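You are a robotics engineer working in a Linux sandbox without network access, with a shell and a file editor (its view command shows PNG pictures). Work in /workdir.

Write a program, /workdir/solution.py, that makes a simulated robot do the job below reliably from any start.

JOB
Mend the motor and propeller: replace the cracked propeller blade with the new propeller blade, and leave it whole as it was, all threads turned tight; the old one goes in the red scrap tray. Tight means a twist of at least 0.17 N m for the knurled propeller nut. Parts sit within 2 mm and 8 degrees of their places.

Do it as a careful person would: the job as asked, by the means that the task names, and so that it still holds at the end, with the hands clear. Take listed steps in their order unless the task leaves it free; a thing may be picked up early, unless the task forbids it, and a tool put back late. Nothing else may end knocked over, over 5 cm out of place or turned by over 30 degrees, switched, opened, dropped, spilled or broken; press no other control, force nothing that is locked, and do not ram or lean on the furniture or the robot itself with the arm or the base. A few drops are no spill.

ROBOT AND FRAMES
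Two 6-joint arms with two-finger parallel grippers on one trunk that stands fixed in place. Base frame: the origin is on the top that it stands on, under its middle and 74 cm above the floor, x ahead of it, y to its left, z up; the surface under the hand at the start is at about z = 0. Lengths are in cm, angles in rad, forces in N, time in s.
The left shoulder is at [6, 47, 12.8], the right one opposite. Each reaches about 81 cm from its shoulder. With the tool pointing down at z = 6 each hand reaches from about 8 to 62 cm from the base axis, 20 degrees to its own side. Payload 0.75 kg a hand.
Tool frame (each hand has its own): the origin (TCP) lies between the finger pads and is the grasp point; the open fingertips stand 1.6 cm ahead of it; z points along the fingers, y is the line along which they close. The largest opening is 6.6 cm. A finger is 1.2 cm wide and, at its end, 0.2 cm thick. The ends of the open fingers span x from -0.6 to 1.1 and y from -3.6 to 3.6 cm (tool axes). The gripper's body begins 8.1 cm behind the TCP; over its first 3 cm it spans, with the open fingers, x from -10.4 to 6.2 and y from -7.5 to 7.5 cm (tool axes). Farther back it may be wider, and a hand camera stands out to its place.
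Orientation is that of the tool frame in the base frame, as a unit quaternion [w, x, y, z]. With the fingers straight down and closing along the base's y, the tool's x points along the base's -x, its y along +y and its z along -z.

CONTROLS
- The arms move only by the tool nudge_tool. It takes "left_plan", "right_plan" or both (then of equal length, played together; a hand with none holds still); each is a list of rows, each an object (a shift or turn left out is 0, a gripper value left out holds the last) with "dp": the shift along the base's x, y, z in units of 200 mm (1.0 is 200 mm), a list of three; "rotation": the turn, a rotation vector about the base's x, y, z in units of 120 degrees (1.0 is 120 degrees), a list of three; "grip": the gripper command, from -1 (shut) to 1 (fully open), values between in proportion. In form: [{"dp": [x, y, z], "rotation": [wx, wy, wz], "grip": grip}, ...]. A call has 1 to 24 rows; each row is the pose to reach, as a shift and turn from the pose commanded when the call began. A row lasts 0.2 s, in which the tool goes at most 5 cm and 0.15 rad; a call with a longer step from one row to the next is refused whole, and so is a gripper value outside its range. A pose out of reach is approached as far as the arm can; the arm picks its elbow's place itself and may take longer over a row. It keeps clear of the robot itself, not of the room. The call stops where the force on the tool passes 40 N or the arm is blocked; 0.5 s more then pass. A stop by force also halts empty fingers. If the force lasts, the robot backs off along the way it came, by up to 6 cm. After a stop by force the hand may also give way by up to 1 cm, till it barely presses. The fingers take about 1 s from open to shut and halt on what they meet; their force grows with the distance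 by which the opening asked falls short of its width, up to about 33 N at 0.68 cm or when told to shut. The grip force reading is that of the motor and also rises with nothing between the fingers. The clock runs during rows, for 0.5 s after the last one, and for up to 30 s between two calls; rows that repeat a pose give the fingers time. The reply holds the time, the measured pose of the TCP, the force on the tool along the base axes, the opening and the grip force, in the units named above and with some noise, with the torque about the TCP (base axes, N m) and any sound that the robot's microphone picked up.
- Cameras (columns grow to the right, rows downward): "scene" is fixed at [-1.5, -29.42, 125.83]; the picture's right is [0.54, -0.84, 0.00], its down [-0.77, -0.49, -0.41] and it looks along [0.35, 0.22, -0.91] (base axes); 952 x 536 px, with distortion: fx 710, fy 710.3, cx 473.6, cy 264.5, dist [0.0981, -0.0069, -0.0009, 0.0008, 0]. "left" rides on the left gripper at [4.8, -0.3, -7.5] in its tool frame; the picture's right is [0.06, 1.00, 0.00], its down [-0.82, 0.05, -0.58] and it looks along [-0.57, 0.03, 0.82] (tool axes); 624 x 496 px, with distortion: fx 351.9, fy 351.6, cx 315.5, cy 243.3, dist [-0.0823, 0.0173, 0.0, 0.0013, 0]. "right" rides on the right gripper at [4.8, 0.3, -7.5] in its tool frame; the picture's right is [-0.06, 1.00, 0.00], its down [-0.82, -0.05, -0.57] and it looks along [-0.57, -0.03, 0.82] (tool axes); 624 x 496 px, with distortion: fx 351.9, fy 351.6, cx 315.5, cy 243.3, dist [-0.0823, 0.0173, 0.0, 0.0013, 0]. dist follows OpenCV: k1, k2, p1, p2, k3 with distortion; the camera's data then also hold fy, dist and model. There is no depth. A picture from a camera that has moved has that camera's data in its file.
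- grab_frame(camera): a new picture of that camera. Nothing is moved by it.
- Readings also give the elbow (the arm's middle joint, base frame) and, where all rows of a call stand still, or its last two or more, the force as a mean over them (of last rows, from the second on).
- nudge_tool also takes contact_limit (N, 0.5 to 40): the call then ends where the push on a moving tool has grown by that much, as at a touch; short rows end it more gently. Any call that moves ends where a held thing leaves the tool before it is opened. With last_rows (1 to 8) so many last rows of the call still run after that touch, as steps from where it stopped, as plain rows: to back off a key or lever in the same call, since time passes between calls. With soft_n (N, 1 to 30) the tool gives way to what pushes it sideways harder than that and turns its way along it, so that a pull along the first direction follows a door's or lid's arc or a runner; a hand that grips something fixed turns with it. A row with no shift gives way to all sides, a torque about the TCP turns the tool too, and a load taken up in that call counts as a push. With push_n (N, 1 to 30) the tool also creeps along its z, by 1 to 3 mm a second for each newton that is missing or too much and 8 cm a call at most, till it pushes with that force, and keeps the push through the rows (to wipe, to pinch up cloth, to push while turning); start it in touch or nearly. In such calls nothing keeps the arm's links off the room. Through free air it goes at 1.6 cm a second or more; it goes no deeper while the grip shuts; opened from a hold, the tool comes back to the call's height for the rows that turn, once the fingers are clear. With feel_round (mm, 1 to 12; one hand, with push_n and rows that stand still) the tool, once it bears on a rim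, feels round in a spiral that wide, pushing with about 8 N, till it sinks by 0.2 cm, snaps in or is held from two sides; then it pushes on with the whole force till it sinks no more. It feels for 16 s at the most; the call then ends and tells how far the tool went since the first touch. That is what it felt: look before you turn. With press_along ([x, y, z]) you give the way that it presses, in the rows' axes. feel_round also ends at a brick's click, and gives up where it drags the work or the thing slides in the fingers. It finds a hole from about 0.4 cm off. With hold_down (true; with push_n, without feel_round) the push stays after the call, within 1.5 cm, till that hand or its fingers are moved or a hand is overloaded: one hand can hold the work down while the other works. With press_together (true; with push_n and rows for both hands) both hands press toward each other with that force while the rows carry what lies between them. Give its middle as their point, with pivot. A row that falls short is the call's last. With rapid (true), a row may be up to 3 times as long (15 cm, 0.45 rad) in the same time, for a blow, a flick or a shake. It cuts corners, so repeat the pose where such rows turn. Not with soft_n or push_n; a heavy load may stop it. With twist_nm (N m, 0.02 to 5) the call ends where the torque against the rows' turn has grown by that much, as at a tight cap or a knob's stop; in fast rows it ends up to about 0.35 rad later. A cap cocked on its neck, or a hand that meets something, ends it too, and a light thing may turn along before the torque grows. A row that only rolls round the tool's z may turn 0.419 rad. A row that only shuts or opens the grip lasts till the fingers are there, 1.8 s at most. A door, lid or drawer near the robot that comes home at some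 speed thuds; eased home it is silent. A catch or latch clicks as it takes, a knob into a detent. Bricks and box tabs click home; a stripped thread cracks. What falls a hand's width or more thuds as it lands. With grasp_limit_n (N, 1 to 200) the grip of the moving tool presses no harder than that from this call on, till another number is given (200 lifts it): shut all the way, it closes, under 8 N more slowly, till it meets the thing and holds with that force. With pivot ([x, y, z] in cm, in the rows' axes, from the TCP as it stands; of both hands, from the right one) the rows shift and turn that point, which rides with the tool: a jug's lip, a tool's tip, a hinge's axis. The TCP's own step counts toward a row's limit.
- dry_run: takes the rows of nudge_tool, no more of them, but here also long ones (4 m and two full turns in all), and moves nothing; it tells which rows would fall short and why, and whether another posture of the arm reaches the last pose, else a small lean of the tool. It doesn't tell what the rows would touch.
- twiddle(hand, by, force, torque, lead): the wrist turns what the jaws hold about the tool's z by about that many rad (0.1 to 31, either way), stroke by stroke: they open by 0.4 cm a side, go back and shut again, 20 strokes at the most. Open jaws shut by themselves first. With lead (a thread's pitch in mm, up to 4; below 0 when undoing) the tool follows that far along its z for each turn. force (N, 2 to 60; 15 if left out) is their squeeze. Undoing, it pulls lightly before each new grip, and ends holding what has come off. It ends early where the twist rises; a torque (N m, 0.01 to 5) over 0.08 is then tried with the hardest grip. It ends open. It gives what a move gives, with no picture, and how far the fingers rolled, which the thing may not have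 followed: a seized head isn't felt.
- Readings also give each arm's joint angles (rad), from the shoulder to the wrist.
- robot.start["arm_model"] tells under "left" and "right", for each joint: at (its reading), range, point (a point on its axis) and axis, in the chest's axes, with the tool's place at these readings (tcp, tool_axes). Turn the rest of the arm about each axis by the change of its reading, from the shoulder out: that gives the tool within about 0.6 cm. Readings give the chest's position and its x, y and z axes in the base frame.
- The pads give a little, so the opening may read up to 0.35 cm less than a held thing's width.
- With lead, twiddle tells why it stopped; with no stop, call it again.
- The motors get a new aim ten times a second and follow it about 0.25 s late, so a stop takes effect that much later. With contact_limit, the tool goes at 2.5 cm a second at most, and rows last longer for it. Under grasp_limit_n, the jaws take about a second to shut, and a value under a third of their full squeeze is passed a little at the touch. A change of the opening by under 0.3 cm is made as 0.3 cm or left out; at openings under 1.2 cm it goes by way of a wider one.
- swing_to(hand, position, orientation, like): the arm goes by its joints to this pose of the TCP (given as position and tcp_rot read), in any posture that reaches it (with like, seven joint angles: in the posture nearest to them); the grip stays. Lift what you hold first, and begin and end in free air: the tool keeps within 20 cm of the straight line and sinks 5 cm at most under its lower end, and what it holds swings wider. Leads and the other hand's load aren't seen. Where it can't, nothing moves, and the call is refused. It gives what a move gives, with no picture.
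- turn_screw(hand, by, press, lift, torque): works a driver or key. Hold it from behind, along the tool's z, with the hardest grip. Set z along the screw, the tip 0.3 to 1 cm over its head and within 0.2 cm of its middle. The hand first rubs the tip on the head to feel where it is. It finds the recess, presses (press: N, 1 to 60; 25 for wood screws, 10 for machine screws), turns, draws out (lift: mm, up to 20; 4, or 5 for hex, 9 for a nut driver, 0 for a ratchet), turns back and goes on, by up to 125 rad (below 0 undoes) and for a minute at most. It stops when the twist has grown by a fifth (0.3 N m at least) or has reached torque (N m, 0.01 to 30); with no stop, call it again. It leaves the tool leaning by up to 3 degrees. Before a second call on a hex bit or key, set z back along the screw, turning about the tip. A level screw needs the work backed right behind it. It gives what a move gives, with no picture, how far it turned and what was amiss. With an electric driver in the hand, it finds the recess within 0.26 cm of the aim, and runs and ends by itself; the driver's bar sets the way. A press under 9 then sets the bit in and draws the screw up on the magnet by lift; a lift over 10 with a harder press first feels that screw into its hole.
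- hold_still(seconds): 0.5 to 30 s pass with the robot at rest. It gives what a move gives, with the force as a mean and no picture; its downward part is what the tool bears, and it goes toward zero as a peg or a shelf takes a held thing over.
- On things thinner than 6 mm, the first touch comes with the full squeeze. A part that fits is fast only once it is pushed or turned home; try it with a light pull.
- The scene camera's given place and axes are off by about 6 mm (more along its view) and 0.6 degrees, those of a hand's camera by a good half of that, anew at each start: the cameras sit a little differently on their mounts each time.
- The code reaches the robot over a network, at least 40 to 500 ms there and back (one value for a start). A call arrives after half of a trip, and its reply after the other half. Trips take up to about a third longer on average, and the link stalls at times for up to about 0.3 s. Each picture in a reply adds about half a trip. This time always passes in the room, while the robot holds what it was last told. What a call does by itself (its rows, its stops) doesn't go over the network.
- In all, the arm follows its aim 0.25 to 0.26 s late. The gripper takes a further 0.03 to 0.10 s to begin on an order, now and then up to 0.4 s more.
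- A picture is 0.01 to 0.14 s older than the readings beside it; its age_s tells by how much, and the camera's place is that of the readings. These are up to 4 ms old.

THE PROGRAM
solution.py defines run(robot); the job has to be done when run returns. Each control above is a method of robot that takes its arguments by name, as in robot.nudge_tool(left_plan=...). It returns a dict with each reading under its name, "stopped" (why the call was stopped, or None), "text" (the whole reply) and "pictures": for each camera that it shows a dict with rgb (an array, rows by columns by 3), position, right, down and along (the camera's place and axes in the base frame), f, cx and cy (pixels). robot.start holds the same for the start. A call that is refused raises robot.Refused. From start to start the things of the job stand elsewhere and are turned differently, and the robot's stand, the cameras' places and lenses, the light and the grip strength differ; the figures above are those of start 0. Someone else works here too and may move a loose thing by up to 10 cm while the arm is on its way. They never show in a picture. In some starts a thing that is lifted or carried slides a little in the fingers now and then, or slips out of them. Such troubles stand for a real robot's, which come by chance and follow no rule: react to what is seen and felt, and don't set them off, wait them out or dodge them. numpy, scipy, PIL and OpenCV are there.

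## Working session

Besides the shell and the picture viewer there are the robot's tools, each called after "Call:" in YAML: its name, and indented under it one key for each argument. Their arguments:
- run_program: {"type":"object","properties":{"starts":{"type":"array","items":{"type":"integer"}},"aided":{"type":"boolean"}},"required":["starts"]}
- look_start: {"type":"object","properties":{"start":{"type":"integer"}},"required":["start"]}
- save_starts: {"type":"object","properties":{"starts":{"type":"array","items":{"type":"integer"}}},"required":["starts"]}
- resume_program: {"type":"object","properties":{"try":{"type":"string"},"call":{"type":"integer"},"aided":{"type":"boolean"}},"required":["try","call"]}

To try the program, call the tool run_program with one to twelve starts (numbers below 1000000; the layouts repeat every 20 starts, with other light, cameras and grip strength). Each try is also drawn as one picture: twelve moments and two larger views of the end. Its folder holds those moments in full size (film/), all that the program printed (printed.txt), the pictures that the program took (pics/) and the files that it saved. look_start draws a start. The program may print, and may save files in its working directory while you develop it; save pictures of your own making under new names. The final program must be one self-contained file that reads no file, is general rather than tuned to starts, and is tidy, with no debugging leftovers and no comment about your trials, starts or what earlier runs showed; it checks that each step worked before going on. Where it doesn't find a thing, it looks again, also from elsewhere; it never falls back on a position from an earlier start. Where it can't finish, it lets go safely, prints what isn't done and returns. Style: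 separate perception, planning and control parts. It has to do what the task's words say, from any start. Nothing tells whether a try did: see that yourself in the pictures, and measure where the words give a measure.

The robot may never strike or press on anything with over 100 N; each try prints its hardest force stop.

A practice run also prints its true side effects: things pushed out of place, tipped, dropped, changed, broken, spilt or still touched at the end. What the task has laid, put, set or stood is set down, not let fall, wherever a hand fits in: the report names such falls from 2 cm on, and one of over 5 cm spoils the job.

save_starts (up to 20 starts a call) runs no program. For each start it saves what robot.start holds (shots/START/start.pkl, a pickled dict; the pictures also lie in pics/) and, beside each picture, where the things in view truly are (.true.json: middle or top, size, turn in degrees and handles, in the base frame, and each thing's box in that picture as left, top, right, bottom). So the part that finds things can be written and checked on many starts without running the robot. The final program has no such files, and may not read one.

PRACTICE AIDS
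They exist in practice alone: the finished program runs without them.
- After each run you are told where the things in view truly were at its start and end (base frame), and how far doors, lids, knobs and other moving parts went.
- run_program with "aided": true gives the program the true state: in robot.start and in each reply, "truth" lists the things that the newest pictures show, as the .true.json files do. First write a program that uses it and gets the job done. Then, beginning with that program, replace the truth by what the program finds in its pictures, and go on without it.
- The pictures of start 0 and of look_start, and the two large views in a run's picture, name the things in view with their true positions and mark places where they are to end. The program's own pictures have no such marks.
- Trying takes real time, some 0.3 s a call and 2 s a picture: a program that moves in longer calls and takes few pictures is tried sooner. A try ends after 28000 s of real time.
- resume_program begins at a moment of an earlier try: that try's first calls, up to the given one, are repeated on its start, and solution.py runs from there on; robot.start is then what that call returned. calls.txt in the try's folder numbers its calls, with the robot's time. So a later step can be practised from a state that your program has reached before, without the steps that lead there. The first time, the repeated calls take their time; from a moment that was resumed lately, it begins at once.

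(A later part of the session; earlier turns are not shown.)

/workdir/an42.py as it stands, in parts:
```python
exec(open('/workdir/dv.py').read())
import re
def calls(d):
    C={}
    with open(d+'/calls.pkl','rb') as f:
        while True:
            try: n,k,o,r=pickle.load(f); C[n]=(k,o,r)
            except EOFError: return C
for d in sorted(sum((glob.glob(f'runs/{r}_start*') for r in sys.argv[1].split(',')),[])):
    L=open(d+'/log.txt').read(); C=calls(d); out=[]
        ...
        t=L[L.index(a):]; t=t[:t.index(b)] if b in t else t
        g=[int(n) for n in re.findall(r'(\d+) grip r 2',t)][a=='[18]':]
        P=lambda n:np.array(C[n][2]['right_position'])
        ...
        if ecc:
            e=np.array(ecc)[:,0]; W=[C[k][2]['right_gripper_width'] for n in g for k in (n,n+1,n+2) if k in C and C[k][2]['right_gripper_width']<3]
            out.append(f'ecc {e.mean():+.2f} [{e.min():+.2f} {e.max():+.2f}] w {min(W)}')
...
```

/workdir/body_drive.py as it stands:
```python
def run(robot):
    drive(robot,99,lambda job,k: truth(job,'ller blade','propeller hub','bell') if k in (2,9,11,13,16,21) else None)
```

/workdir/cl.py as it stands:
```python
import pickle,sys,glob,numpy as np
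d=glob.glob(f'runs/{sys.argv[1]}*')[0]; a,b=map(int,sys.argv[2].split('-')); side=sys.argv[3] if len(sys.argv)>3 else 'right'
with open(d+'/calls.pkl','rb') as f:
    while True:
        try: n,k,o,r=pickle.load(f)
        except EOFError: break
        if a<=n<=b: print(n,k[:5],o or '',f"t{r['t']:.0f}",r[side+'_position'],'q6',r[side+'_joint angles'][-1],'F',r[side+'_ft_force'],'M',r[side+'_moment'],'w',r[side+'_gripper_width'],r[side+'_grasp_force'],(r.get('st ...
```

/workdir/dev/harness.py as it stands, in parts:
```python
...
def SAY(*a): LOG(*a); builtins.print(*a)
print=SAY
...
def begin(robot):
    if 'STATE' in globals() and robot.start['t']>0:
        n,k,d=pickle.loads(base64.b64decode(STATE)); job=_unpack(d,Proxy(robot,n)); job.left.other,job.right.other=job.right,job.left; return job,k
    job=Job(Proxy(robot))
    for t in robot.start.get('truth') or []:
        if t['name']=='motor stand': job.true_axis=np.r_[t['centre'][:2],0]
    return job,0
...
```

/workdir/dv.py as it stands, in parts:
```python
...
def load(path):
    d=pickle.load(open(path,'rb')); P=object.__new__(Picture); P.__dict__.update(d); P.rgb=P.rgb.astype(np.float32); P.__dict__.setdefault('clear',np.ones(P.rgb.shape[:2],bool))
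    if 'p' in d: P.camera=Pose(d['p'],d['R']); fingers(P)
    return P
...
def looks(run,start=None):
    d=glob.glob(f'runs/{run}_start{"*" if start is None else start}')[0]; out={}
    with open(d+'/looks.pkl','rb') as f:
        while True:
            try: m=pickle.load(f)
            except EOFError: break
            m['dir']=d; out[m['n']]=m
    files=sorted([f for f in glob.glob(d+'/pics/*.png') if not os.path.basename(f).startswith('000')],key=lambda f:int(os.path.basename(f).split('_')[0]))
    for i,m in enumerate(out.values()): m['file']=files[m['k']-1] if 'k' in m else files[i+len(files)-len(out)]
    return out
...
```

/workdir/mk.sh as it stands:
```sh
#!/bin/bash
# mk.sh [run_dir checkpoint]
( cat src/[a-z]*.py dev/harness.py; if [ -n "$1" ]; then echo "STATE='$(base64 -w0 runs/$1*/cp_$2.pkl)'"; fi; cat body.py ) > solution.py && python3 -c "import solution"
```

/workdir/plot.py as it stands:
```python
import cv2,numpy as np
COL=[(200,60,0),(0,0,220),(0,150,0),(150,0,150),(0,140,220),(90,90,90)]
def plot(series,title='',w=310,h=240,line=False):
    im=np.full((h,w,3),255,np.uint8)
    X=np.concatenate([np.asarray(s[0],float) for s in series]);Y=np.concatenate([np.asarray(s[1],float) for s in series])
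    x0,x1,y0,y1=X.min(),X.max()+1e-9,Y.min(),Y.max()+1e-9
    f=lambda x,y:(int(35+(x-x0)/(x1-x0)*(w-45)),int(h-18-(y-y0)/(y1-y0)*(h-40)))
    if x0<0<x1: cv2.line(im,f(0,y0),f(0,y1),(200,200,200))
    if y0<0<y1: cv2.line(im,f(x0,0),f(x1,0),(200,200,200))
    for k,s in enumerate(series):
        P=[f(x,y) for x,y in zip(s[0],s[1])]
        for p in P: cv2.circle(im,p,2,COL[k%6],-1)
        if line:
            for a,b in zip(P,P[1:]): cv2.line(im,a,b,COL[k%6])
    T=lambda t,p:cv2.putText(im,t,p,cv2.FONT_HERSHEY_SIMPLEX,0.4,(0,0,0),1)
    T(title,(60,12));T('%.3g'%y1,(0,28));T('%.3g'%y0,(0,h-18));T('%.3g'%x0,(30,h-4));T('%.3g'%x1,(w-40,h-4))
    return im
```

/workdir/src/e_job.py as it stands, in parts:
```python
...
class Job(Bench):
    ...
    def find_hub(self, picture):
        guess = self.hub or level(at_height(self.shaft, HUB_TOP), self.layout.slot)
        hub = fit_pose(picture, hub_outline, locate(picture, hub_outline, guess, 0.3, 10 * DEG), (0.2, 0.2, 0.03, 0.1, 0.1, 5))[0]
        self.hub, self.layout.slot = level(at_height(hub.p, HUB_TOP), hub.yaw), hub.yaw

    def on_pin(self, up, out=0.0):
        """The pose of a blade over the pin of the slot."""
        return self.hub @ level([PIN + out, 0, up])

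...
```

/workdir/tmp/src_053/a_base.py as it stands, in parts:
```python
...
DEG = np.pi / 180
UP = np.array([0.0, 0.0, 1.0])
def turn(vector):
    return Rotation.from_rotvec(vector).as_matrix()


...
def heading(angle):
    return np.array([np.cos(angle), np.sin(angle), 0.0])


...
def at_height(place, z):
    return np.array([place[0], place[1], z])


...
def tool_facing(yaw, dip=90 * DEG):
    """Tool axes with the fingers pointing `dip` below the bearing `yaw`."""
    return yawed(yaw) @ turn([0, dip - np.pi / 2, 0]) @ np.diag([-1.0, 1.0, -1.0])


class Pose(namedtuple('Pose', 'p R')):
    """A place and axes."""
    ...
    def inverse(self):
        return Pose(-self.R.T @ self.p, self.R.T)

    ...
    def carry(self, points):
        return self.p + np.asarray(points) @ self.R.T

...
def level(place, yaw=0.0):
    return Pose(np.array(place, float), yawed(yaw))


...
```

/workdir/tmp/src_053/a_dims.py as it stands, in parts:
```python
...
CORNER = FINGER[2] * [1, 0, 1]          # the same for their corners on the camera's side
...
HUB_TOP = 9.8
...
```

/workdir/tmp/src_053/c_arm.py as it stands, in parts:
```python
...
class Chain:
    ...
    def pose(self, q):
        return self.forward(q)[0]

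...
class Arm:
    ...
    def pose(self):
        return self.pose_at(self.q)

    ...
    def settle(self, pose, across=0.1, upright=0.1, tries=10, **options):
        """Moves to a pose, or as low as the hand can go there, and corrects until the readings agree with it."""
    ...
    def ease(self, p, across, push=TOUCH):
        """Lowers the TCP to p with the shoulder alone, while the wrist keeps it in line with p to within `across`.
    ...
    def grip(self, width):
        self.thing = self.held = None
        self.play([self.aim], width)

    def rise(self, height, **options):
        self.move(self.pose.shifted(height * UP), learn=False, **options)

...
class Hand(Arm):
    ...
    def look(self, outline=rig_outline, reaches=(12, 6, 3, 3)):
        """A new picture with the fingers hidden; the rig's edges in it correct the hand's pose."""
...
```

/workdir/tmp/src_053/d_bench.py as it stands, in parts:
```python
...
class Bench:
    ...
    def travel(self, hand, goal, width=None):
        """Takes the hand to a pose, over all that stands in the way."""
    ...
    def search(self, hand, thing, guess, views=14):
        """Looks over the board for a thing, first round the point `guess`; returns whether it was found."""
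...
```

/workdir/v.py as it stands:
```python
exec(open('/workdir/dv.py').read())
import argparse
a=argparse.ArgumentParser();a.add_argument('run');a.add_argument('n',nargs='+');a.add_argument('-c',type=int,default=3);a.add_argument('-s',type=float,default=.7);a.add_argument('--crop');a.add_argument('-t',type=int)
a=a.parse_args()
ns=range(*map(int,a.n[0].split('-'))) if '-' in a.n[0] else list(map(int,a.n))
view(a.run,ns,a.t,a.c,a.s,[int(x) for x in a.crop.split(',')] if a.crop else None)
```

Call:
resume_program:
  try: "054_start112"
  call: 525
  aided: true

```text
start 112: the program ran to its end; ended at 963 s after 216 calls; force stops 0; side effects: none; picture: runs/055_start112/film.png
truly, at the start (base frame, cm): black cross mount middle [33.0, -1.5, 4.8], turned -90.0 degrees; red motor bell middle [33.0, -1.5, 8.8], turned -90.0 degrees; silver drive collar middle [33.0, -1.5, 8.2], turned -90.0 degrees; grey propeller hub middle [33.0, -1.5, 9.2], turned 180.0 degrees; propeller blade middle [41.5, 16.4, 1.5], turned -90.0 degrees; propeller blade middle [36.1, -6.8, 9.3], turned -60.0 degrees; propeller blade middle [36.1, 3.8, 9.3], turned 60.0 degrees; white spinner back plate middle [33.0, -1.5, 10.9], turned -90.0 degrees; orange spinner middle [33.0, -1.5, 13.3], turned -90.0 degrees; cracked propeller blade middle [26.9, -1.5, 9.3], turned 180.0 degrees; red scrap tray top [47.0, -2.2, 1.6], turned -75.0 degrees; motor stand middle [33.0, -1.5, 3.0], turned -90.0 degrees; motor building board middle [37.0, -1.5, 0.6], turned -90.0 degrees; red scrap tray middle [47.0, -2.2, 2.3], turned 105.0 degrees; motor leaflet middle [66.8, 6.4, 13.3], turned -90.0 degrees; blue club t-shirt middle [30.0, -48.2, 5.3], its own corners (two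 of the hem, then the upper outer ends) [[42.1, -46.1, 5.5], [41.7, -52.6, 5.0], [33.0, -55.3, 5.1], [33.5, -41.0, 5.3]], the middle of its top edge [42.6, -48.2, 4.9], 27% lying open
truly, at the end (base frame, cm): black cross mount middle [32.8, -1.3, 4.8], turned -90.0 degrees; red motor bell middle [32.8, -1.3, 8.8], turned -95.0 degrees; silver drive collar middle [32.8, -1.3, 8.2], turned -95.0 degrees; grey propeller hub middle [32.8, -1.3, 9.2], turned 177.0 degrees; propeller blade middle [26.7, -1.2, 9.3], turned 179.0 degrees; propeller blade middle [35.7, -6.7, 9.3], turned -61.0 degrees; propeller blade middle [36.3, 3.8, 9.3], turned 55.0 degrees; white spinner back plate middle [32.8, -1.3, 10.9], turned -102.0 degrees; orange spinner middle [32.8, -1.3, 13.3], turned -98.0 degrees; cracked propeller blade middle [46.1, -3.0, 1.9], turned 113.0 degrees; red scrap tray top [46.5, -2.2, 1.6], turned -76.0 degrees; blue club t-shirt middle [30.0, -48.2, 5.3], its own corners (two of the hem, then the upper outer ends) [[42.1, -46.1, 5.5], [41.7, -52.6, 5.0], [33.0, -55.3, 5.1], [33.5, -41.0, 5.3]], the middle of its top edge [42.6, -48.2, 4.9], 27% lying open; motor stand middle [32.9, -1.3, 3.0], turned -90.0 degrees; folded blue t-shirt middle [31.0, -48.8, 3.1], turned -89.0 degrees; motor building board middle [36.9, -1.4, 0.6], turned -90.0 degrees; folded blue t-shirt middle [31.8, -48.3, 1.0], turned -91.0 degrees
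END #741 t962 p13
```

```bash
cd /workdir && sed -n '/\[18\]/,/\[19\]/p' runs/055_start112/log.txt | cut -c1-160; python3 cl.py 055_start112 555-575 | cut -c1-150;  python3 cl.py 055_start112 615-650 | cut -c1-150
```

```text
[18] screw the nut tight #525 t0 p0
   528 see nut 3 (array([ -7.5 , -18.87,   1.21]), 0)
   530 see nut 1 (array([ -7.49, -18.77,   1.22]), 0)
   535 ease False err [-0.1  -0.13  1.08] push 7.87 pinch [ -7.71 -19.12   1.26]
   535 floor [ 0.    0.   -0.01]
   542 grip r 2.32
   549 held [-0.04 -0.05  1.61] [148.9  -0.3   0.4] shaft [-0.11  0.12 13.  ]
   589 ease False err [-0.11  0.12  0.18] push 3.86 thing [-0.21  0.19 12.68]
   600 on motor nut [-0.04  0.09 12.69]
   604 grip r 2.32
   611 grip r 2.35
   617 grip r 2.35
   623 grip r 2.35
   629 grip r 2.35
   636 grip r 2.38
   642 grip r 2.38
  STOP 643 stopped in row 5 (right hand): the torque grew by the amount asked; the commande
   645 bear 17 [ 3.1 -3.3 19.3]
   649 on motor nut [-0.1   0.08 12.01]
   655 grip r 2.35
   656 twist 0.06 0.16
   657 twist 0.15 0.19
   658 twist 0.25 0.23
   659 twist 0.35 0.29
   660 twist 0.44 0.28
   661 twist 0.54 0.31
   662 twist 0.64 0.37
   nut turn 38.35
[19] let go of the bell #664 t856 p5
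555 nudge  t708 [33.22, -1.84, 15.58] q6 -2.632 F [3.9, 5.5, 1.9] M [-0.13, 0.01, 0.0] w 2.32 33.3 
556 nudge  t709 [33.22, -1.84, 15.57] q6 -2.632 F [2.9, 4.3, 1.3] M [-0.04, 0.01, 0.01] w 2.32 32.8 
557 nudge  t710 [33.22, -1.85, 15.57] q6 -2.632 F [2.2, 5.3, 0.9] M [-0.08, 0.03, 0.0] w 2.32 33.1 
558 nudge  t711 [33.15, -1.93, 15.29] q6 -2.63 F [-2.3, -4.8, -3.7] M [0.11, -0.15, 0.01] w 2.32 32.9 
559 nudge  t712 [33.14, -1.93, 15.31] q6 -2.63 F [-0.5, -2.1, -3.5] M [0.07, -0.12, 0.0] w 2.32 33.1 
560 nudge  t714 [33.14, -1.93, 15.33] q6 -2.63 F [-1.0, -1.8, -2.0] M [0.04, -0.11, -0.05] w 2.32 33.1 
561 nudge  t714 [33.07, -1.88, 15.35] q6 -2.63 F [0.3, 0.3, -1.0] M [-0.13, 0.03, -0.01] w 2.32 32.9 
562 nudge  t716 [33.1, -1.77, 15.34] q6 -2.63 F [2.4, 4.2, 3.2] M [-0.18, 0.05, 0.01] w 2.32 33.6 
563 nudge  t716 [33.11, -1.75, 15.3] q6 -2.63 F [2.0, 0.7, 3.4] M [-0.13, 0.13, 0.03] w 2.32 33.3 
564 nudge  t718 [33.1, -1.81, 15.21] q6 -2.63 F [1.9, 3.7, 3.6] M [-0.11, 0.16, -0.01] w 2.32 32.8 
565 nudge  t719 [33.07, -1.79, 14.85] q6 -2.63 F [0.9, 2.6, 1.9] M [-0.06, 0.12, 0.0] w 2.32 32.7 
566 nudge  t720 [33.08, -1.79, 14.75] q6 -2.63 F [1.5, 2.2, 3.0] M [-0.13, 0.14, 0.03] w 2.32 32.6 
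567 nudge  t721 [33.03, -1.79, 14.56] q6 -2.63 F [-5.3, -8.3, 0.1] M [0.17, 0.03, 0.0] w 2.32 32.8 
568 nudge  t722 [33.03, -1.79, 14.56] q6 -2.63 F [-5.2, -6.9, 1.0] M [0.18, 0.06, -0.02] w 2.32 33.0 
569 nudge  t723 [33.03, -1.79, 14.56] q6 -2.63 F [-5.0, -6.2, 1.0] M [0.14, 0.04, -0.01] w 2.32 32.4 
570 nudge  t724 [33.03, -1.78, 14.56] q6 -2.63 F [-7.7, -10.6, -1.1] M [0.19, 0.01, 0.01] w 2.32 33.7 
571 nudge  t725 [33.04, -1.78, 14.56] q6 -2.63 F [-7.3, -9.3, 0.2] M [0.19, -0.02, -0.02] w 2.32 32.6 
572 nudge  t726 [33.04, -1.78, 14.56] q6 -2.63 F [-7.1, -8.9, 0.1] M [0.15, 0.01, 0.0] w 2.32 32.9 
573 nudge  t727 [33.03, -1.76, 14.56] q6 -2.63 F [-7.1, -9.4, -0.6] M [0.31, 0.09, -0.01] w 2.32 33.0 
574 nudge  t728 [33.03, -1.76, 14.56] q6 -2.63 F [-6.8, -8.7, -0.8] M [0.3, 0.12, -0.06] w 2.32 32.5 
575 nudge  t729 [33.03, -1.76, 14.56] q6 -2.63 F [-6.8, -8.1, -0.4] M [0.27, 0.13, -0.02] w 2.32 33.1 
615 nudge  t785 [32.81, -2.06, 14.25] q6 -0.021 F [2.1, 3.1, 0.5] M [-0.01, 0.04, 0.0] w 3.81 0.2 
616 nudge  t787 [32.87, -2.06, 14.22] q6 -2.621 F [2.3, 1.7, -0.4] M [0.05, -0.01, 0.03] w 3.81 0.0 
617 nudge  t789 [32.83, -2.03, 14.22] q6 -2.627 F [1.2, 2.5, 0.1] M [-0.01, -0.04, -0.01] w 2.35 32.7 
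618 nudge {'twist_nm': 0.1} t791 [32.78, -2.02, 14.21] q6 -0.038 F [2.3, 3.0, 0.0] M [-0.05, 0.09, 0.05] w 2.35 33.7 
619 nudge {'twist_nm': 0.1} t793 [32.77, -2.04, 14.18] q6 2.557 F [-1.1, -0.7, -0.3] M [0.06, 0.09, 0.07] w 2.35 32.6 
620 nudge  t794 [32.81, -2.07, 14.18] q6 2.566 F [2.1, 4.4, 0.7] M [-0.07, 0.13, 0.05] w 3.84 0.0 
621 nudge  t796 [32.81, -2.11, 14.26] q6 -0.019 F [-5.5, -7.2, -3.9] M [0.18, -0.07, -0.04] w 3.84 0.0 
622 nudge  t798 [32.91, -2.07, 14.26] q6 -2.621 F [0.9, 0.3, -0.5] M [0.05, 0.01, 0.0] w 3.84 0.0 
623 nudge  t800 [32.83, -2.0, 14.26] q6 -2.627 F [0.8, 2.3, 1.0] M [-0.02, -0.03, -0.03] w 2.35 32.9 
624 nudge {'twist_nm': 0.1} t802 [32.81, -1.99, 14.24] q6 -0.045 F [-1.0, -1.1, 0.2] M [0.09, -0.12, 0.0] w 2.35 32.7 
625 nudge {'twist_nm': 0.1} t804 [32.78, -2.03, 14.2] q6 2.559 F [5.5, 7.2, 4.1] M [-0.19, 0.25, 0.06] w 2.35 33.5 
626 nudge  t805 [32.82, -2.04, 14.19] q6 2.569 F [-1.2, -1.6, -2.0] M [0.17, -0.15, -0.02] w 3.84 0.0 
627 nudge  t807 [32.78, -2.09, 14.29] q6 -0.017 F [-3.4, -4.5, -2.7] M [0.15, -0.04, 0.0] w 3.84 0.1 
628 nudge  t809 [32.89, -2.05, 14.28] q6 -2.627 F [3.1, 5.8, 1.5] M [-0.07, 0.03, 0.01] w 3.84 0.0 
629 nudge  t810 [32.84, -2.01, 14.28] q6 -2.63 F [0.8, 0.4, 0.3] M [0.01, -0.09, 0.0] w 2.35 33.1 
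630 nudge {'twist_nm': 0.1} t812 [32.78, -2.02, 14.24] q6 -0.037 F [2.2, 4.0, 0.5] M [-0.09, 0.08, 0.02] w 2.35 33.0 
631 nudge {'twist_nm': 0.1} t814 [32.76, -2.02, 14.2] q6 2.557 F [1.1, 1.2, 0.6] M [-0.09, 0.26, 0.03] w 2.35 33.1 
632 nudge  t816 [32.8, -2.05, 14.2] q6 2.567 F [2.4, 4.2, 0.5] M [-0.05, 0.14, 0.01] w 3.84 0.2 
633 nudge  t818 [32.8, -2.1, 14.37] q6 -0.019 F [-5.2, -7.4, -4.4] M [0.13, -0.06, -0.01] w 3.84 0.0 
634 nudge  t820 [32.87, -2.05, 14.35] q6 -2.618 F [2.8, 4.7, 1.4] M [-0.1, 0.08, 0.02] w 3.84 0.1 
635 nudge  t821 [32.91, -1.99, 13.96] q6 -2.628 F [3.4, 7.1, 2.5] M [-0.18, 0.04, 0.0] w 3.84 0.1 
636 nudge  t822 [32.87, -1.96, 13.76] q6 -2.628 F [6.8, 10.9, 6.3] M [-0.26, 0.1, 0.01] w 2.38 33.1 
637 nudge {'twist_nm': 0.1} t824 [32.81, -2.01, 13.74] q6 -0.042 F [1.1, 2.6, -1.6] M [0.0, -0.14, 0.06] w 2.35 33.5 
638 nudge {'twist_nm': 0.1} t826 [32.76, -1.98, 13.68] q6 2.555 F [4.7, 6.7, 3.1] M [-0.1, 0.22, 0.02] w 2.35 32.9 
639 nudge  t827 [32.76, -1.98, 13.68] q6 2.564 F [2.1, 3.7, 0.9] M [-0.02, -0.06, 0.03] w 3.75 0.1 
640 nudge  t829 [32.74, -2.1, 13.79] q6 -0.017 F [-2.3, -3.6, -2.6] M [0.03, 0.03, 0.02] w 3.75 0.0 
641 nudge  t831 [32.88, -2.06, 13.79] q6 -2.618 F [4.7, 7.3, 2.5] M [-0.16, 0.08, 0.0] w 3.75 0.0 
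642 nudge  t832 [32.84, -2.01, 13.78] q6 -2.627 F [0.6, 0.5, 0.7] M [0.01, -0.04, 0.0] w 2.38 32.9 
643 nudge {'twist_nm': 0.1} t834 [32.82, -2.0, 13.77] q6 -1.286 F [2.9, 4.9, 5.9] M [-0.27, 0.03, -0.14] w 2.38 33.0 stopped in row 5 (right hand): th
644 nudge  t835 [32.84, -2.01, 13.77] q6 -1.295 F [0.2, -0.1, 0.8] M [0.04, 0.01, -0.03] w 3.78 0.0 
645 nudge  t837 [32.83, -2.0, 13.77] q6 -1.295 F [0.3, -0.3, -0.9] M [0.08, 0.05, -0.02] w 3.78 0.1 
646 nudge  t838 [32.72, -2.14, 16.42] q6 -1.306 F [-3.3, -7.2, -3.8] M [0.11, -0.12, -0.03] w 3.78 0.2 
647 nudge  t841 [32.99, -1.92, 16.35] q6 -0.045 F [-7.2, -12.2, -4.6] M [0.14, -0.1, -0.01] w 4.37 0.0 
648 nudge  t842 [33.07, -1.95, 16.37] q6 -0.042 F [-1.2, -1.8, -2.2] M [-0.04, -0.02, 0.0] w 4.37 0.0 
650 nudge  t843 [32.89, -1.83, 16.38] q6 -0.03 F [0.1, -0.9, -0.2] M [0.11, 0.05, 0.05] w 4.37 0.1 
```

```bash
cd /workdir && python3 cl.py 055_start112 549-555 | cut -c1-130; python3 cl.py 055_start112 576-604 | cut -c1-130; python3 - <<'EOF'
import re,glob
for d in sorted(glob.glob('runs/05[24]_start*')):
    L=open(d+'/log.txt').read().split('\n'); out=[]; last=0; step=0
    for l in L:
        m=re.match(r'\[(\d+)\]',l)
        if m: step=int(m.group(1))
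        m=re.match(r'\s+(\d+) (\w+)',l)
        if m:
            n=int(m.group(1))
            if m.group(2)=='ease' and n-last>15: out.append(f'{step}:{n-last}')
            last=n
    print(d[5:],out)
EOF
```

```text
550 nudge  t703 [33.02, -1.78, 15.23] q6 -2.625 F [-7.2, -11.2, -5.3] M [0.21, -0.1, -0.02] w 2.32 33.2 
551 nudge  t704 [33.16, -1.85, 15.83] q6 -2.635 F [-2.3, -4.4, -2.1] M [-0.08, -0.02, 0.0] w 2.32 32.9 
552 nudge  t705 [33.17, -1.84, 15.84] q6 -2.635 F [-3.2, -4.5, -1.8] M [-0.12, 0.02, -0.04] w 2.32 32.6 
553 nudge  t706 [33.2, -1.77, 15.7] q6 -2.632 F [3.8, 6.6, 2.8] M [-0.2, 0.05, -0.01] w 2.32 33.2 
554 nudge  t707 [33.22, -1.83, 15.59] q6 -2.632 F [4.7, 7.3, 2.9] M [-0.19, 0.09, 0.03] w 2.32 33.5 
555 nudge  t708 [33.22, -1.84, 15.58] q6 -2.632 F [3.9, 5.5, 1.9] M [-0.13, 0.01, 0.0] w 2.32 33.3 
576 nudge  t730 [33.03, -1.75, 14.56] q6 -2.63 F [-6.2, -6.6, 1.1] M [0.23, 0.11, -0.04] w 2.32 33.3 
577 nudge  t731 [33.04, -1.75, 14.56] q6 -2.63 F [-5.9, -6.3, 1.9] M [0.22, 0.07, -0.07] w 2.32 33.0 
578 nudge  t732 [33.04, -1.74, 14.56] q6 -2.63 F [-6.5, -6.7, 1.1] M [0.28, 0.2, 0.01] w 2.32 33.3 
579 nudge  t733 [33.04, -1.74, 14.55] q6 -2.63 F [-1.0, 1.2, 5.6] M [0.13, 0.26, 0.0] w 2.32 32.7 
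580 nudge  t734 [33.02, -1.75, 14.55] q6 -2.627 F [-8.2, -8.9, -2.2] M [0.49, 0.06, -0.01] w 2.32 33.3 
581 nudge  t735 [33.03, -1.74, 14.55] q6 -2.627 F [-9.7, -9.6, -1.7] M [0.48, 0.11, -0.03] w 2.32 32.5 
582 nudge  t736 [33.03, -1.74, 14.55] q6 -2.627 F [-3.8, -2.4, 3.1] M [0.29, 0.14, -0.04] w 2.32 33.4 
583 nudge  t737 [33.03, -1.74, 14.54] q6 -2.627 F [-4.2, -1.2, 4.0] M [0.25, 0.12, 0.0] w 2.32 32.7 
584 nudge  t738 [33.04, -1.72, 14.5] q6 -2.625 F [-2.5, 2.1, 4.2] M [0.2, 0.27, -0.04] w 2.32 33.3 
585 nudge  t739 [33.04, -1.72, 14.5] q6 -2.625 F [-3.5, 2.3, 4.3] M [0.19, 0.19, -0.01] w 2.32 32.1 
586 nudge  t740 [33.03, -1.72, 14.51] q6 -2.625 F [-9.2, -8.7, -3.4] M [0.56, 0.12, -0.06] w 2.32 32.9 
587 nudge  t741 [33.03, -1.72, 14.51] q6 -2.625 F [-7.8, -5.3, -0.9] M [0.55, 0.14, -0.03] w 2.32 32.9 
588 nudge  t742 [33.03, -1.72, 14.51] q6 -2.625 F [-7.5, -5.7, -0.8] M [0.5, 0.14, -0.03] w 2.32 32.9 
589 nudge  t743 [33.03, -1.72, 14.49] q6 -2.625 F [-0.9, 8.3, 8.6] M [0.18, 0.43, -0.03] w 2.32 33.0 
590 nudge {'twist_nm': 0.1} t746 [33.0, -1.91, 14.44] q6 -0.044 F [-10.5, -8.3, -1.2] M [0.22, 0.22, 0.02] w 2.32 33.9 
591 nudge {'twist_nm': 0.1} t748 [33.03, -1.87, 14.4] q6 2.552 F [-2.3, 4.9, 7.2] M [-0.25, 0.47, 0.04] w 2.32 33.0 
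592 nudge  t749 [33.05, -1.91, 14.42] q6 2.564 F [-10.0, -8.1, -9.3] M [0.36, 0.06, -0.01] w 2.32 33.5 
593 nudge  t750 [33.05, -1.96, 14.43] q6 2.566 F [-10.4, -10.3, -13.3] M [0.32, 0.05, 0.02] w 2.32 33.1 
594 nudge  t751 [33.05, -1.89, 14.38] q6 2.566 F [0.5, 9.8, 13.3] M [-0.27, 0.4, -0.01] w 2.32 32.9 
595 nudge  t752 [33.05, -1.9, 14.42] q6 2.566 F [-4.3, -7.4, -3.3] M [0.14, -0.04, 0.01] w 3.84 0.1 
596 nudge  t753 [33.04, -1.98, 16.48] q6 2.566 F [-3.7, -6.8, -5.0] M [0.12, -0.09, -0.01] w 3.84 0.1 
597 nudge  t758 [33.18, -1.86, 16.75] q6 0.253 F [-5.5, -7.3, -4.0] M [0.13, -0.07, -0.01] w 4.34 0.1 
598 nudge  t760 [33.2, -1.77, 16.86] q6 -0.037 F [0.2, 0.2, 0.1] M [-0.07, 0.0, -0.01] w 4.34 0.0 
599 nudge  t760 [33.24, -1.72, 16.82] q6 -0.038 F [3.2, 5.9, 2.9] M [-0.13, 0.11, 0.01] w 4.34 0.0 
601 nudge  t762 [33.1, -1.81, 16.01] q6 -0.031 F [3.8, 5.1, 1.6] M [0.01, 0.03, -0.02] w 4.34 0.0 
602 nudge  t764 [33.02, -1.85, 15.72] q6 -2.616 F [6.8, 9.8, 3.5] M [-0.12, 0.1, 0.03] w 4.34 0.0 
603 nudge  t765 [32.89, -2.0, 14.57] q6 -2.628 F [7.8, 13.4, 2.6] M [-0.16, 0.11, 0.03] w 4.34 0.0 
604 nudge  t766 [32.79, -1.99, 14.6] q6 -2.628 F [4.8, 9.9, 0.1] M [-0.17, 0.09, 0.04] w 2.32 32.7 
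052_start100 ['11:21', '13:18', '14:16', '16:20']
052_start101 ['11:23', '15:23', '16:16']
052_start102 ['11:21', '14:16', '18:28']
052_start103 ['6:16', '11:23', '14:17']
052_start104 ['11:20', '13:18', '16:16']
052_start105 ['11:23', '14:18']
052_start106 ['11:20', '14:21', '15:21', '21:18']
052_start107 ['11:22', '16:21', '21:16']
052_start40 ['11:20', '13:18', '15:16', '16:17', '21:16']
052_start51 ['13:16', '13:20', '14:17', '16:17']
052_start59 ['14:19', '16:17', '18:16', '21:16']
052_start67 ['11:20', '14:17', '16:26', '18:20']
054_start111 ['11:20', '16:22', '21:24']
054_start112 ['11:25', '16:16']
054_start115 []
```

```bash
cd /workdir && grep -H "left the tool\|slipped\|HEARD" runs/0[2-5]*/printed.txt | grep -v "pop\|snap" | cut -c1-150 | head -50; python3 cl.py 054_start115 296-308 | cut -c1-140; python3 cl.py 052_start59 217-225 | cut -c1-140;  python3 cl.py 052_start59 306-323 | cut -c1-140
```

```text
runs/020_start0/printed.txt:  STOP 297 stopped in row 4 (right hand): the held thing left the tool; the commanded pose is now the measured one
runs/038_start3/printed.txt: g2.38 g2.38 g2.38 g2.34 g2.33 g2.32 g2.33 g2.33 g2.33  STOP 108 stopped in row 5 (right hand): the held thing left the to
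runs/043_start5/printed.txt:  STOP 245 stopped in row 16 (right hand): the held thing left the tool; the commanded pose is now the measured one
runs/046_start0/printed.txt:  STOP 263 stopped in row 1 (right hand): the held thing left the tool; the commanded pose 
runs/046_start0/printed.txt:Trying again: a part has slipped out of the fingers.
runs/046_start1/printed.txt:  HEARD 51 thud
runs/046_start4/printed.txt:  HEARD 41 thud
runs/048_start5/printed.txt:  STOP 365 stopped in row 8 (right hand): the held thing left the tool; the commanded pose 
runs/048_start5/printed.txt:Trying again: a part has slipped out of the fingers.
runs/049_start30/printed.txt:  STOP 28 stopped in row 1 (left hand): the held thing left the tool; the commanded pose i
runs/049_start30/printed.txt:Trying again: a part has slipped out of the fingers.
runs/052_start59/printed.txt:  STOP 224 stopped in row 3 (right hand): the held thing left the tool; the commanded pose 
runs/052_start59/printed.txt:Trying again: a part has slipped out of the fingers.
runs/052_start59/printed.txt:Trying again: a part has slipped out of the fingers.
runs/052_start59/printed.txt:  STOP 323 stopped in row 1 (right hand): the held thing left the tool; the commanded pose 
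runs/054_start112/printed.txt:  STOP 625 stopped in row 1 (right hand): the held thing left the tool; the commanded pose 
runs/054_start115/printed.txt:  STOP 306 stopped in row 4 (right hand): the held thing left the tool; the commanded pose 
runs/054_start115/printed.txt:Trying again: a part has slipped out of the fingers.
296 nudge  t481 [34.39, -3.67, 10.57] q6 1.967 F [2.8, 2.7, 0.4] M [-0.1, -0.01, 0.01] w 2.39 0.1 
297 nudge  t482 [34.36, -3.65, 10.48] q6 1.967 F [3.0, 5.3, 0.9] M [-0.14, 0.1, -0.01] w 2.39 0.1 
298 nudge  t483 [34.41, -3.78, 10.44] q6 1.967 F [-0.9, -1.6, -1.8] M [0.12, -0.06, 0.0] w 2.39 0.1 
299 nudge  t485 [34.42, -3.78, 10.45] q6 1.967 F [2.1, 2.2, 0.8] M [-0.11, 0.12, 0.01] w 1.3 33.0 
300 nudge  t486 [34.31, -3.8, 10.52] q6 2.009 F [-6.0, -7.4, 0.6] M [0.21, -0.03, 0.02] w 1.27 32.8 
302 nudge  t488 [34.27, -3.83, 10.77] q6 2.012 F [-3.1, -3.8, -2.2] M [0.15, -0.11, -0.01] w 1.27 32.5 
303 nudge  t489 [34.27, -3.81, 10.88] q6 2.012 F [-2.5, -5.4, -3.5] M [0.1, -0.06, 0.01] w 1.27 33.1 
304 nudge  t490 [34.29, -3.8, 10.92] q6 2.014 F [-1.2, -1.2, -1.4] M [-0.09, 0.04, 0.06] w 1.27 33.1 
306 nudge  t493 [34.57, -3.86, 11.73] q6 2.016 F [0.7, 1.3, 0.0] M [-0.07, 0.03, -0.02] w 0.21 33.3 stopped in row 4 (right hand): the held 
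307 nudge  t495 [34.58, -3.86, 11.73] q6 2.016 F [1.6, 0.4, 0.4] M [-0.1, 0.04, -0.01] w 0.21 33.0 
308 nudge  t496 [34.7, -3.93, 11.71] q6 2.016 F [-0.4, -1.2, -0.4] M [0.08, -0.01, 0.01] w 2.81 0.1 
217 nudge  t333 [33.29, -2.26, 16.23] q6 2.122 F [-6.3, -7.2, -2.5] M [0.06, -0.13, -0.02] w 3.63 0.0 
219 nudge  t335 [33.28, -1.98, 13.51] q6 2.11 F [-1.6, -2.0, 0.5] M [0.04, -0.06, 0.01] w 3.63 0.1 
220 nudge  t336 [33.17, -2.06, 13.5] q6 2.11 F [-0.5, -2.4, -1.5] M [-0.06, 0.01, 0.03] w 3.63 0.0 
221 nudge  t337 [33.15, -1.93, 13.39] q6 2.11 F [4.9, 5.0, 2.7] M [-0.13, 0.11, 0.07] w 1.68 32.9 
222 nudge  t339 [33.11, -1.94, 16.26] q6 2.128 F [-2.9, -5.0, -3.0] M [0.12, -0.06, -0.01] w 1.68 32.7 
223 nudge  t343 [29.77, -26.7, 14.42] q6 1.665 F [5.1, 3.2, 1.3] M [-0.11, 0.1, 0.03] w 1.68 33.6 
224 nudge  t345 [30.22, -26.91, 5.76] q6 1.583 F [2.5, 1.6, 0.4] M [-0.06, 0.11, 0.03] w 0.0 23.7 stopped in row 3 (right hand): the held th
225 nudge  t346 [30.2, -26.92, 5.75] q6 1.583 F [2.0, 0.2, 0.5] M [-0.08, 0.11, 0.01] w 0.0 23.6 
306 nudge  t449 [34.6, -4.26, 10.64] q6 2.007 F [3.0, 3.5, 1.3] M [-0.11, 0.06, 0.04] w 2.37 0.0 
307 nudge  t450 [34.59, -4.29, 10.65] q6 2.007 F [-2.0, -2.8, 0.0] M [0.05, -0.13, -0.04] w 1.31 33.0 
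308 nudge  t451 [34.42, -4.34, 10.64] q6 2.056 F [-4.6, -5.8, 1.6] M [0.15, -0.09, -0.09] w 1.31 32.9 
309 nudge  t452 [34.42, -4.35, 10.65] q6 2.054 F [-3.1, -2.0, 0.0] M [0.1, -0.14, -0.06] w 1.31 33.0 
310 nudge  t453 [34.47, -4.27, 10.65] q6 2.053 F [2.9, 4.3, 1.2] M [-0.14, 0.07, 0.05] w 1.31 32.7 
312 nudge  t455 [34.44, -4.32, 11.02] q6 2.053 F [-4.2, -4.0, -3.1] M [0.12, -0.11, -0.05] w 1.29 32.9 
313 nudge  t456 [34.45, -4.31, 11.05] q6 2.053 F [-2.5, -3.8, -2.1] M [0.12, -0.12, 0.01] w 1.29 32.8 
315 nudge  t458 [34.5, -4.29, 11.7] q6 2.053 F [-3.6, -4.2, -3.6] M [0.16, -0.08, -0.04] w 1.01 33.1 
316 nudge  t459 [34.47, -4.32, 11.92] q6 2.053 F [-3.6, -4.1, -3.1] M [0.1, -0.1, -0.03] w 1.01 32.9 
318 nudge  t460 [34.44, -4.44, 16.23] q6 2.066 F [0.1, 0.0, -3.8] M [0.08, -0.04, 0.0] w 1.01 33.1 
319 nudge  t466 [43.24, -19.08, 11.57] q6 -0.274 F [7.5, 6.5, 1.6] M [0.0, 0.17, 0.01] w 1.01 33.4 
320 nudge  t468 [44.52, -23.93, 10.28] q6 -0.967 F [7.3, 5.3, -0.1] M [-0.01, 0.16, 0.0] w 1.01 32.7 
322 nudge  t470 [44.63, -24.0, 6.02] q6 -0.958 F [0.1, 0.4, 1.4] M [0.0, 0.12, 0.0] w 0.0 0.2 
323 nudge  t471 [44.58, -24.0, 5.91] q6 -0.956 F [-3.1, -1.4, -0.9] M [0.06, -0.17, 0.02] w 0.0 25.9 stopped in row 1 (right hand): the held
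```

```bash
cd /workdir && cat > an43.py <<'EOF'
exec(open('/workdir/dv.py').read())
import re
def calls(d):
    C={}
    with open(d+'/calls.pkl','rb') as f:
        while True:
            try: n,k,o,r=pickle.load(f); C[n]=(k,o,r)
            except EOFError: return C
def looks(d):
    out=[]
    with open(d+'/looks.pkl','rb') as f:
        while True:
            try: out.append(pickle.load(f))
            except EOFError: return out
for d in sorted(sum((glob.glob(f'runs/{r}_start*') for r in sys.argv[1].split(',')),[])):
    if not os.path.exists(d+'/log.txt'): continue
    L=open(d+'/log.txt').read()
    if '[11]' not in L: continue
    t=L[L.index('[11]'):]; m=re.search(r'(\d+) grip r',t)
    if not m: continue
    g=int(m.group(1)); C=calls(d); W=[]
    for n in range(g,g+22):
        if n in C:
            w=C[n][2]['right_gripper_width']
            if w>2: break
            if not W or abs(w-W[-1])>0.035: W.append(w)
    o=''
    for l in looks(d):
        if g<l['n']<g+22 and l['thing'] and l['truth']:
            T=[x for x in l['truth'] if x['name'].startswith('cracked')]; H=[x for x in l['truth'] if x['name'].startswith('grey propeller hub')]
            if T: o+=f" z{T[0]['centre'][2]:.1f} t{T[0].get('tilt')}"
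    print(d[5:].replace('start',''),W,o)
EOF
sed -i '1i import os' an43.py; python3 an43.py 046,047,048,049,050,051,052,054
```

```text
046_0 [1.29, 1.24, 0.0]  z9.3 t2 z9.8 t2 z10.6 t3 z6.3 t3
046_5 [1.25]  z9.6 t2 z10.1 t2 z10.8 t2 z6.3 t3 z5.8 t3
046_6 [1.29, 1.16]  z9.7 t4 z9.9 t6 z10.9 t14 z6.7 t14 z5.2 t14
048_0 [1.29]  z9.4 t0 z9.9 t1 z10.9 t1 z6.7 t2 z4.6 t2
048_1 [1.14]  z9.7 t11 z10.1 t11 z11.0 t12 z6.6 t12 z5.1 t12
048_4 [1.2, 1.14]  z9.4 t9 z9.7 t9 z11.0 t12 z6.5 t13 z5.2 t13
048_5 [1.29, 1.25, 1.18, 1.14]  z9.5 t1 z10.2 t11 z10.7 t11 z6.0 t12 z4.5 t12
048_6 [1.19, 1.14]  z9.6 t8 z10.2 t10 z11.0 t15 z6.9 t15 z17.6 t19 z6.9 t15 z17.7 t19
049_22 [1.28, 1.24]  z9.3 t2 z9.7 t2 z10.7 t2 z6.1 t3 z16.8 t6 z6.6 t4 z4.5 t5
049_23 [1.19, 1.12, 1.16, 1.12]  z9.3 t9 z9.9 t10 z11.2 t14 z6.6 t13 z4.8 t14
049_27 [1.18]  z9.6 t8 z10.1 t8 z10.9 t9 z6.3 t11 z4.9 t11
049_28 [1.28, 1.24]  z9.4 t2 z9.8 t2 z10.6 t2 z6.4 t3 z4.7 t4
049_29 [1.19, 1.15]  z9.6 t9 z10.1 t11 z11.4 t15 z6.8 t15 z5.1 t15
049_30 [1.25, 1.21]  z9.4 t1 z9.9 t2 z10.7 t2 z6.3 t4 z16.9 t7 z6.2 t5 z4.7 t6
049_31 [1.26, 1.22]  z9.5 t2 z10.1 t3 z10.7 t2 z6.1 t4 z16.8 t7 z6.0 t5 z16.9 t8
049_32 [1.22, 1.15]  z9.6 t7 z10.0 t9 z10.9 t12 z6.4 t11 z5.0 t12
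049_33 [1.2, 1.16]  z9.6 t8 z10.3 t11 z10.9 t11 z6.3 t13 z16.9 t15 z17.6 t15
049_34 [1.22, 1.18, 1.14]  z9.7 t7 z10.2 t11 z11.2 t15 z6.7 t16 z5.1 t16
049_35 [1.25, 1.18, 1.14]  z9.4 t7 z9.9 t9 z11.1 t14 z6.8 t15 z5.2 t14
049_36 [1.2, 1.13]  z9.5 t7 z9.9 t8 z10.9 t12 z6.6 t12 z17.2 t16 z6.5 t12 z17.1 t16
050_41 [1.2, 1.15]  z9.4 t8 z9.9 t9 z10.6 t9 z9.2 t11 z4.4 t11
050_43 [1.26, 1.13]  z9.4 t2 z9.8 t3 z10.7 t3 z9.6 t4 z4.5 t18
050_44 [1.25]  z9.4 t1 z9.9 t1 z10.7 t2 z9.1 t3 z4.6 t3
050_45 [1.28]  z9.4 t0 z9.9 t1 z10.8 t1 z9.0 t1 z4.9 t1
050_46 [1.29, 1.14]  z9.4 t0 z9.9 t2 z10.7 t3 z9.6 t5 z4.9 t14
050_57 [1.29, 1.24]  z9.4 t0 z9.9 t1 z10.6 t1 z9.4 t1 z4.7 t2
050_58 [1.2, 1.16, 1.12]  z9.5 t8 z10.1 t10 z10.8 t10 z9.7 t11 z4.9 t12
050_59 [1.22, 1.17]  z9.6 t8 z10.3 t12 z11.2 t14 z10.0 t14 z5.5 t14
050_62 [1.22, 1.18]  z9.7 t7 z10.2 t7 z10.9 t8 z9.6 t10 z4.9 t10
050_67 [1.26, 1.22]  z9.3 t1 z9.9 t1 z10.5 t2 z9.0 t4 z4.5 t5
052_100 [1.25]  z9.3 t2 z9.7 t1 z10.8 t1 z9.4 t3 z4.8 t3
052_101 [1.3]  z9.6 t1 z10.0 t2 z10.8 t1 z9.9 t2 z5.0 t2
052_102 [1.2, 1.15]  z9.6 t9 z10.0 t10 z11.5 t16 z10.1 t16 z5.4 t16
052_103 [1.28]  z9.3 t2 z9.7 t2 z10.5 t2 z9.5 t2 z4.9 t2
052_104 [1.2, 1.14]  z9.4 t8 z10.0 t10 z10.8 t13 z9.6 t14 z5.1 t14
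052_105 [1.28, 1.24]  z9.4 t1 z10.0 t3 z10.7 t3 z8.9 t4 z5.1 t4
052_106 [1.29, 1.25]  z9.4 t1 z10.0 t1 z10.6 t1 z9.5 t2 z5.1 t2
052_107 [1.17, 1.13]  z9.6 t9 z9.8 t9 z10.8 t11 z9.5 t12 z4.9 t12
052_40 [1.17]  z9.4 t7 z9.8 t8 z10.7 t8 z9.9 t9 z4.9 t10
052_51 [1.25]  z9.5 t2 z9.9 t2 z10.7 t2 z9.3 t3 z16.7 t8 z9.2 t6
052_59 [1.31, 1.01, 0.0]  z9.4 t0 z9.8 t0 z6.1 t52 z5.6 t37
052_67 [1.29, 1.22, 1.16]  z9.4 t1 z10.0 t2 z10.6 t2 z9.3 t4 z4.7 t5
054_111 [1.17]  z9.6 t6 z10.0 t6 z10.8 t7 z9.3 t9 z5.0 t9
054_112 [1.18, 1.12]  z9.5 t7 z9.9 t8 z10.9 t8 z9.0 t6 z4.7 t8
054_115 [1.3, 0.21]  z9.4 t2 z9.8 t2
```

```bash
cd /workdir && cp body.py body_drive.py && cat > body.py <<'EOF'
def run(robot):
    job,k=begin(robot); self=job; hand=job.right
    def at_root(up,roll=0,out=2.22,deep=0.64):
        R = tool_facing(self.hub.yaw, 100 * DEG)
        spin=turn(roll*DEG*heading(self.hub.yaw))
        foil=self.hub.carry([out,0,up-0.36])
        return Pose(foil - spin@(deep*UP) - spin@R @ CORNER, spin@R)
    self.hub = level(at_height(self.shaft, HUB_TOP), self.layout.slot)
    self.travel(hand, at_root(4.9), width=2.4)
    self.find_hub(hand.look())
    for roll,out in ((0,2.22),(20,2.22),(-20,2.22),(0,2.6),(20,2.6),(-20,2.6),(0,2.05)):
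        hand.settle(at_root(2.1,roll,out), across=0.2, upright=0.3)
        self.find_hub(hand.look())
        hand.settle(at_root(0,roll,out), across=0.07, upright=0.1)
        hand.grip(0); w=hand.width; hand.look()
        T=[t for t in hand.robot.truth if t['name'].startswith('cracked')]
        SAY(roll,out,'w',w,[(t['centre'],t['yaw'],t['tilt']) for t in T],hand.robot.n)
        hand.grip(2.4)
    hand.rise(3)
EOF
./mk.sh 054_start115 11
```

```text
(no output)
```

Call:
resume_program:
  try: "054_start115"
  call: 289
  aided: true

```text
start 115: the program ran to its end; ended at 552 s after 67 calls; force stops 0; side effects: motor bell is still touched; prop blade is still touched; prop blade is still touched; picture: runs/056_start115/film.png
truly, at the start (base frame, cm): black cross mount middle [33.0, -1.5, 4.8], turned -90.0 degrees; red motor bell middle [33.0, -1.5, 8.8], turned -90.0 degrees; silver drive collar middle [33.0, -1.5, 8.2], turned -90.0 degrees; grey propeller hub middle [33.0, -1.5, 9.2], turned -180.0 degrees; propeller blade middle [41.5, 16.4, 1.5], turned -90.0 degrees; propeller blade middle [36.1, -6.8, 9.3], turned -60.0 degrees; propeller blade middle [36.1, 3.8, 9.3], turned 60.0 degrees; blue hub plate middle [33.0, -1.5, 10.1], turned -90.0 degrees; white spinner back plate middle [33.0, -1.5, 10.9], turned -90.0 degrees; orange spinner middle [33.0, -1.5, 13.3], turned -90.0 degrees; cracked propeller blade middle [26.9, -1.5, 9.3], turned 180.0 degrees; red scrap tray top [38.0, -14.9, 1.6], turned -3.0 degrees; red scrap tray middle [38.0, -14.9, 2.3], turned 177.0 degrees; motor stand middle [33.0, -1.5, 3.0], turned -90.0 degrees; motor building board middle [37.0, -1.5, 0.6], turned -90.0 degrees; blue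 club t-shirt middle [30.1, -48.2, 5.3], its own corners (two of the hem, then the upper outer ends) [[42.1, -46.1, 5.5], [41.7, -52.6, 5.0], [33.0, -55.2, 5.1], [33.5, -41.0, 5.3]], the middle of its top edge [42.6, -48.2, 4.9], 27% lying open
truly, at the end (base frame, cm): black cross mount middle [32.9, -1.4, 4.8], turned -90.0 degrees; red motor bell middle [32.8, -1.3, 8.8], turned 32.0 degrees; silver drive collar middle [32.9, -1.3, 8.2], turned 31.0 degrees; grey propeller hub middle [32.8, -1.3, 9.2], turned -59.0 degrees; propeller blade middle [16.2, -18.7, 0.3], turned -90.0 degrees; propeller blade middle [35.7, 4.1, 9.2], turned 62.0 degrees; propeller blade middle [26.7, -1.4, 9.2], turned -179.0 degrees; blue hub plate middle [37.3, -25.8, 1.6], turned 31.0 degrees; white spinner back plate middle [23.7, -13.6, 1.7], turned 31.0 degrees; brass washer middle [31.1, -27.3, 1.5], turned 31.0 degrees; knurled propeller nut middle [25.5, -19.9, 1.8], turned 100.0 degrees; orange spinner middle [23.7, -25.7, 3.7], turned 30.0 degrees; cracked propeller blade middle [35.9, -6.6, 9.1], turned -60.0 degrees; red scrap tray top [38.0, -14.8, 1.6], turned -3.0 degrees; motor stand middle [33.0, -1.4, 3.0], turned -90.0 degrees; motor building board middle [37.0, -1.4, 0.6], turned -90.0 degrees
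0 2.22 w 1.17 [([35.9, -6.7, 9.4], -60.0, 9)] 301
20 2.22 w 1.38 [([36.0, -6.6, 9.2], -59.0, 4)] 309
-20 2.22 w 1.14 [([36.0, -6.6, 9.1], -59.0, 4)] 317
0 2.6 w 1.25 [([36.0, -6.6, 9.1], -59.0, 10)] 324
20 2.6 w 1.51 [([36.1, -6.5, 9.2], -58.0, 4)] 331
-20 2.6 w 0.96 [([36.0, -6.6, 9.2], -59.0, 10)] 346
0 2.05 w 1.25 [([35.9, -6.6, 9.0], -61.0, 6)] 354
```

```bash
cd /workdir && python3 v.py 056 301 309 317 331 -t 115 -c 2 -s 1.6 --crop 170,150,470,390
```

```text
(no output)
```

View /workdir/tmp/m.png

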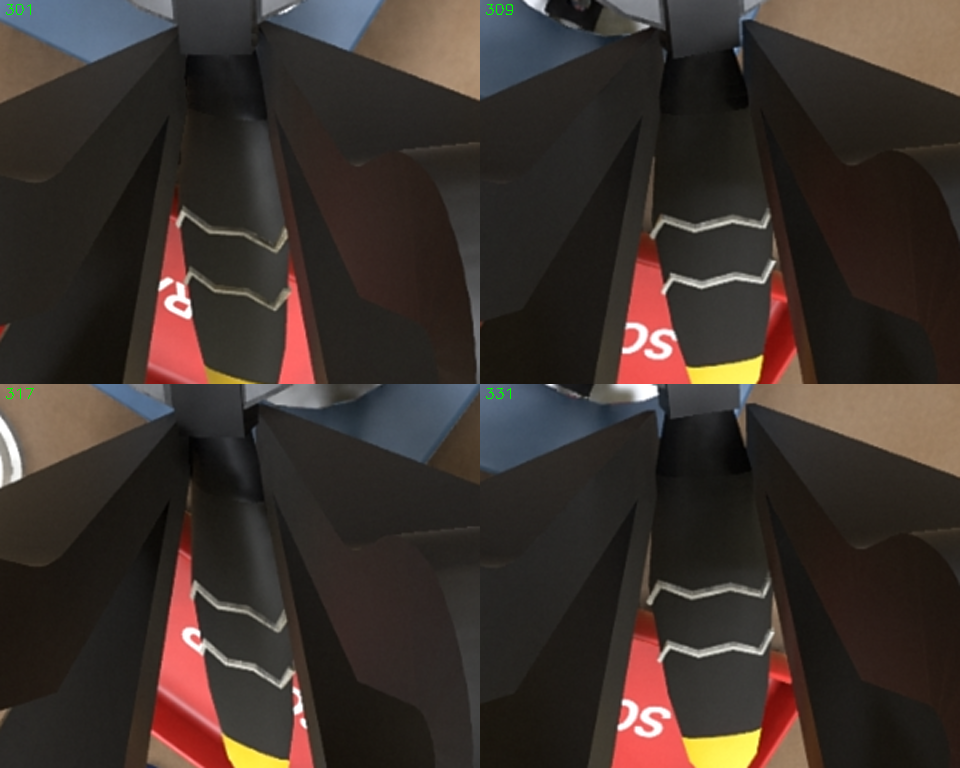

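```bash
cd /workdir && cat > body.py <<'EOF'
def run(robot):
    job,k=begin(robot); self=job; hand=job.right
    def at_root(up,roll=0,out=2.22,deep=0.64):
        R = tool_facing(self.hub.yaw, 100 * DEG)
        spin=turn(roll*DEG*heading(self.hub.yaw))
        foil=self.hub.carry([out,0,up-0.36])
        return Pose(foil - spin@(deep*UP) - spin@R @ CORNER, spin@R)
    def st():
        hand.look()
        T=[t for t in hand.robot.truth if t['name'].startswith('cracked')]
        return f"w{hand.width} "+' '.join(f"z{t['centre'][2]} y{t['yaw']:.0f} t{t['tilt']}" for t in T)+' |'
    self.hub = level(at_height(self.shaft, HUB_TOP), self.layout.slot)
    self.travel(hand, at_root(4.9), width=2.4)
    self.find_hub(hand.look())
    for roll,out in ((22,2.25),(22,2.4),(12,2.25),(30,2.3),(22,2.25),(0,2.1),(0,2.3),(0,2.35)):
        hand.settle(at_root(2.1,roll,out), across=0.2, upright=0.3)
        self.find_hub(hand.look())
        hand.settle(at_root(0,roll,out), across=0.07, upright=0.1)
        hand.grip(0); o=st()
        drooping = self.on_pin(0.05) @ Pose(np.zeros(3), turn([0, 4 * DEG, 0]))
        held=hand.pose.inverse() @ drooping
        for up in (0.05, 0.5, 1.3):
            hand.settle(self.on_pin(up) @ held.inverse(), step=0.3, tries=3)
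            o+=st()
        SAY(roll,out,o,hand.robot.n)
        if hand.width<1.08: return
        hand.ease((self.on_pin(0) @ held.inverse()).p,0.08)
        hand.grip(2.4)
    hand.rise(3)
EOF
./mk.sh 054_start115 11
```

```text
(no output)
```

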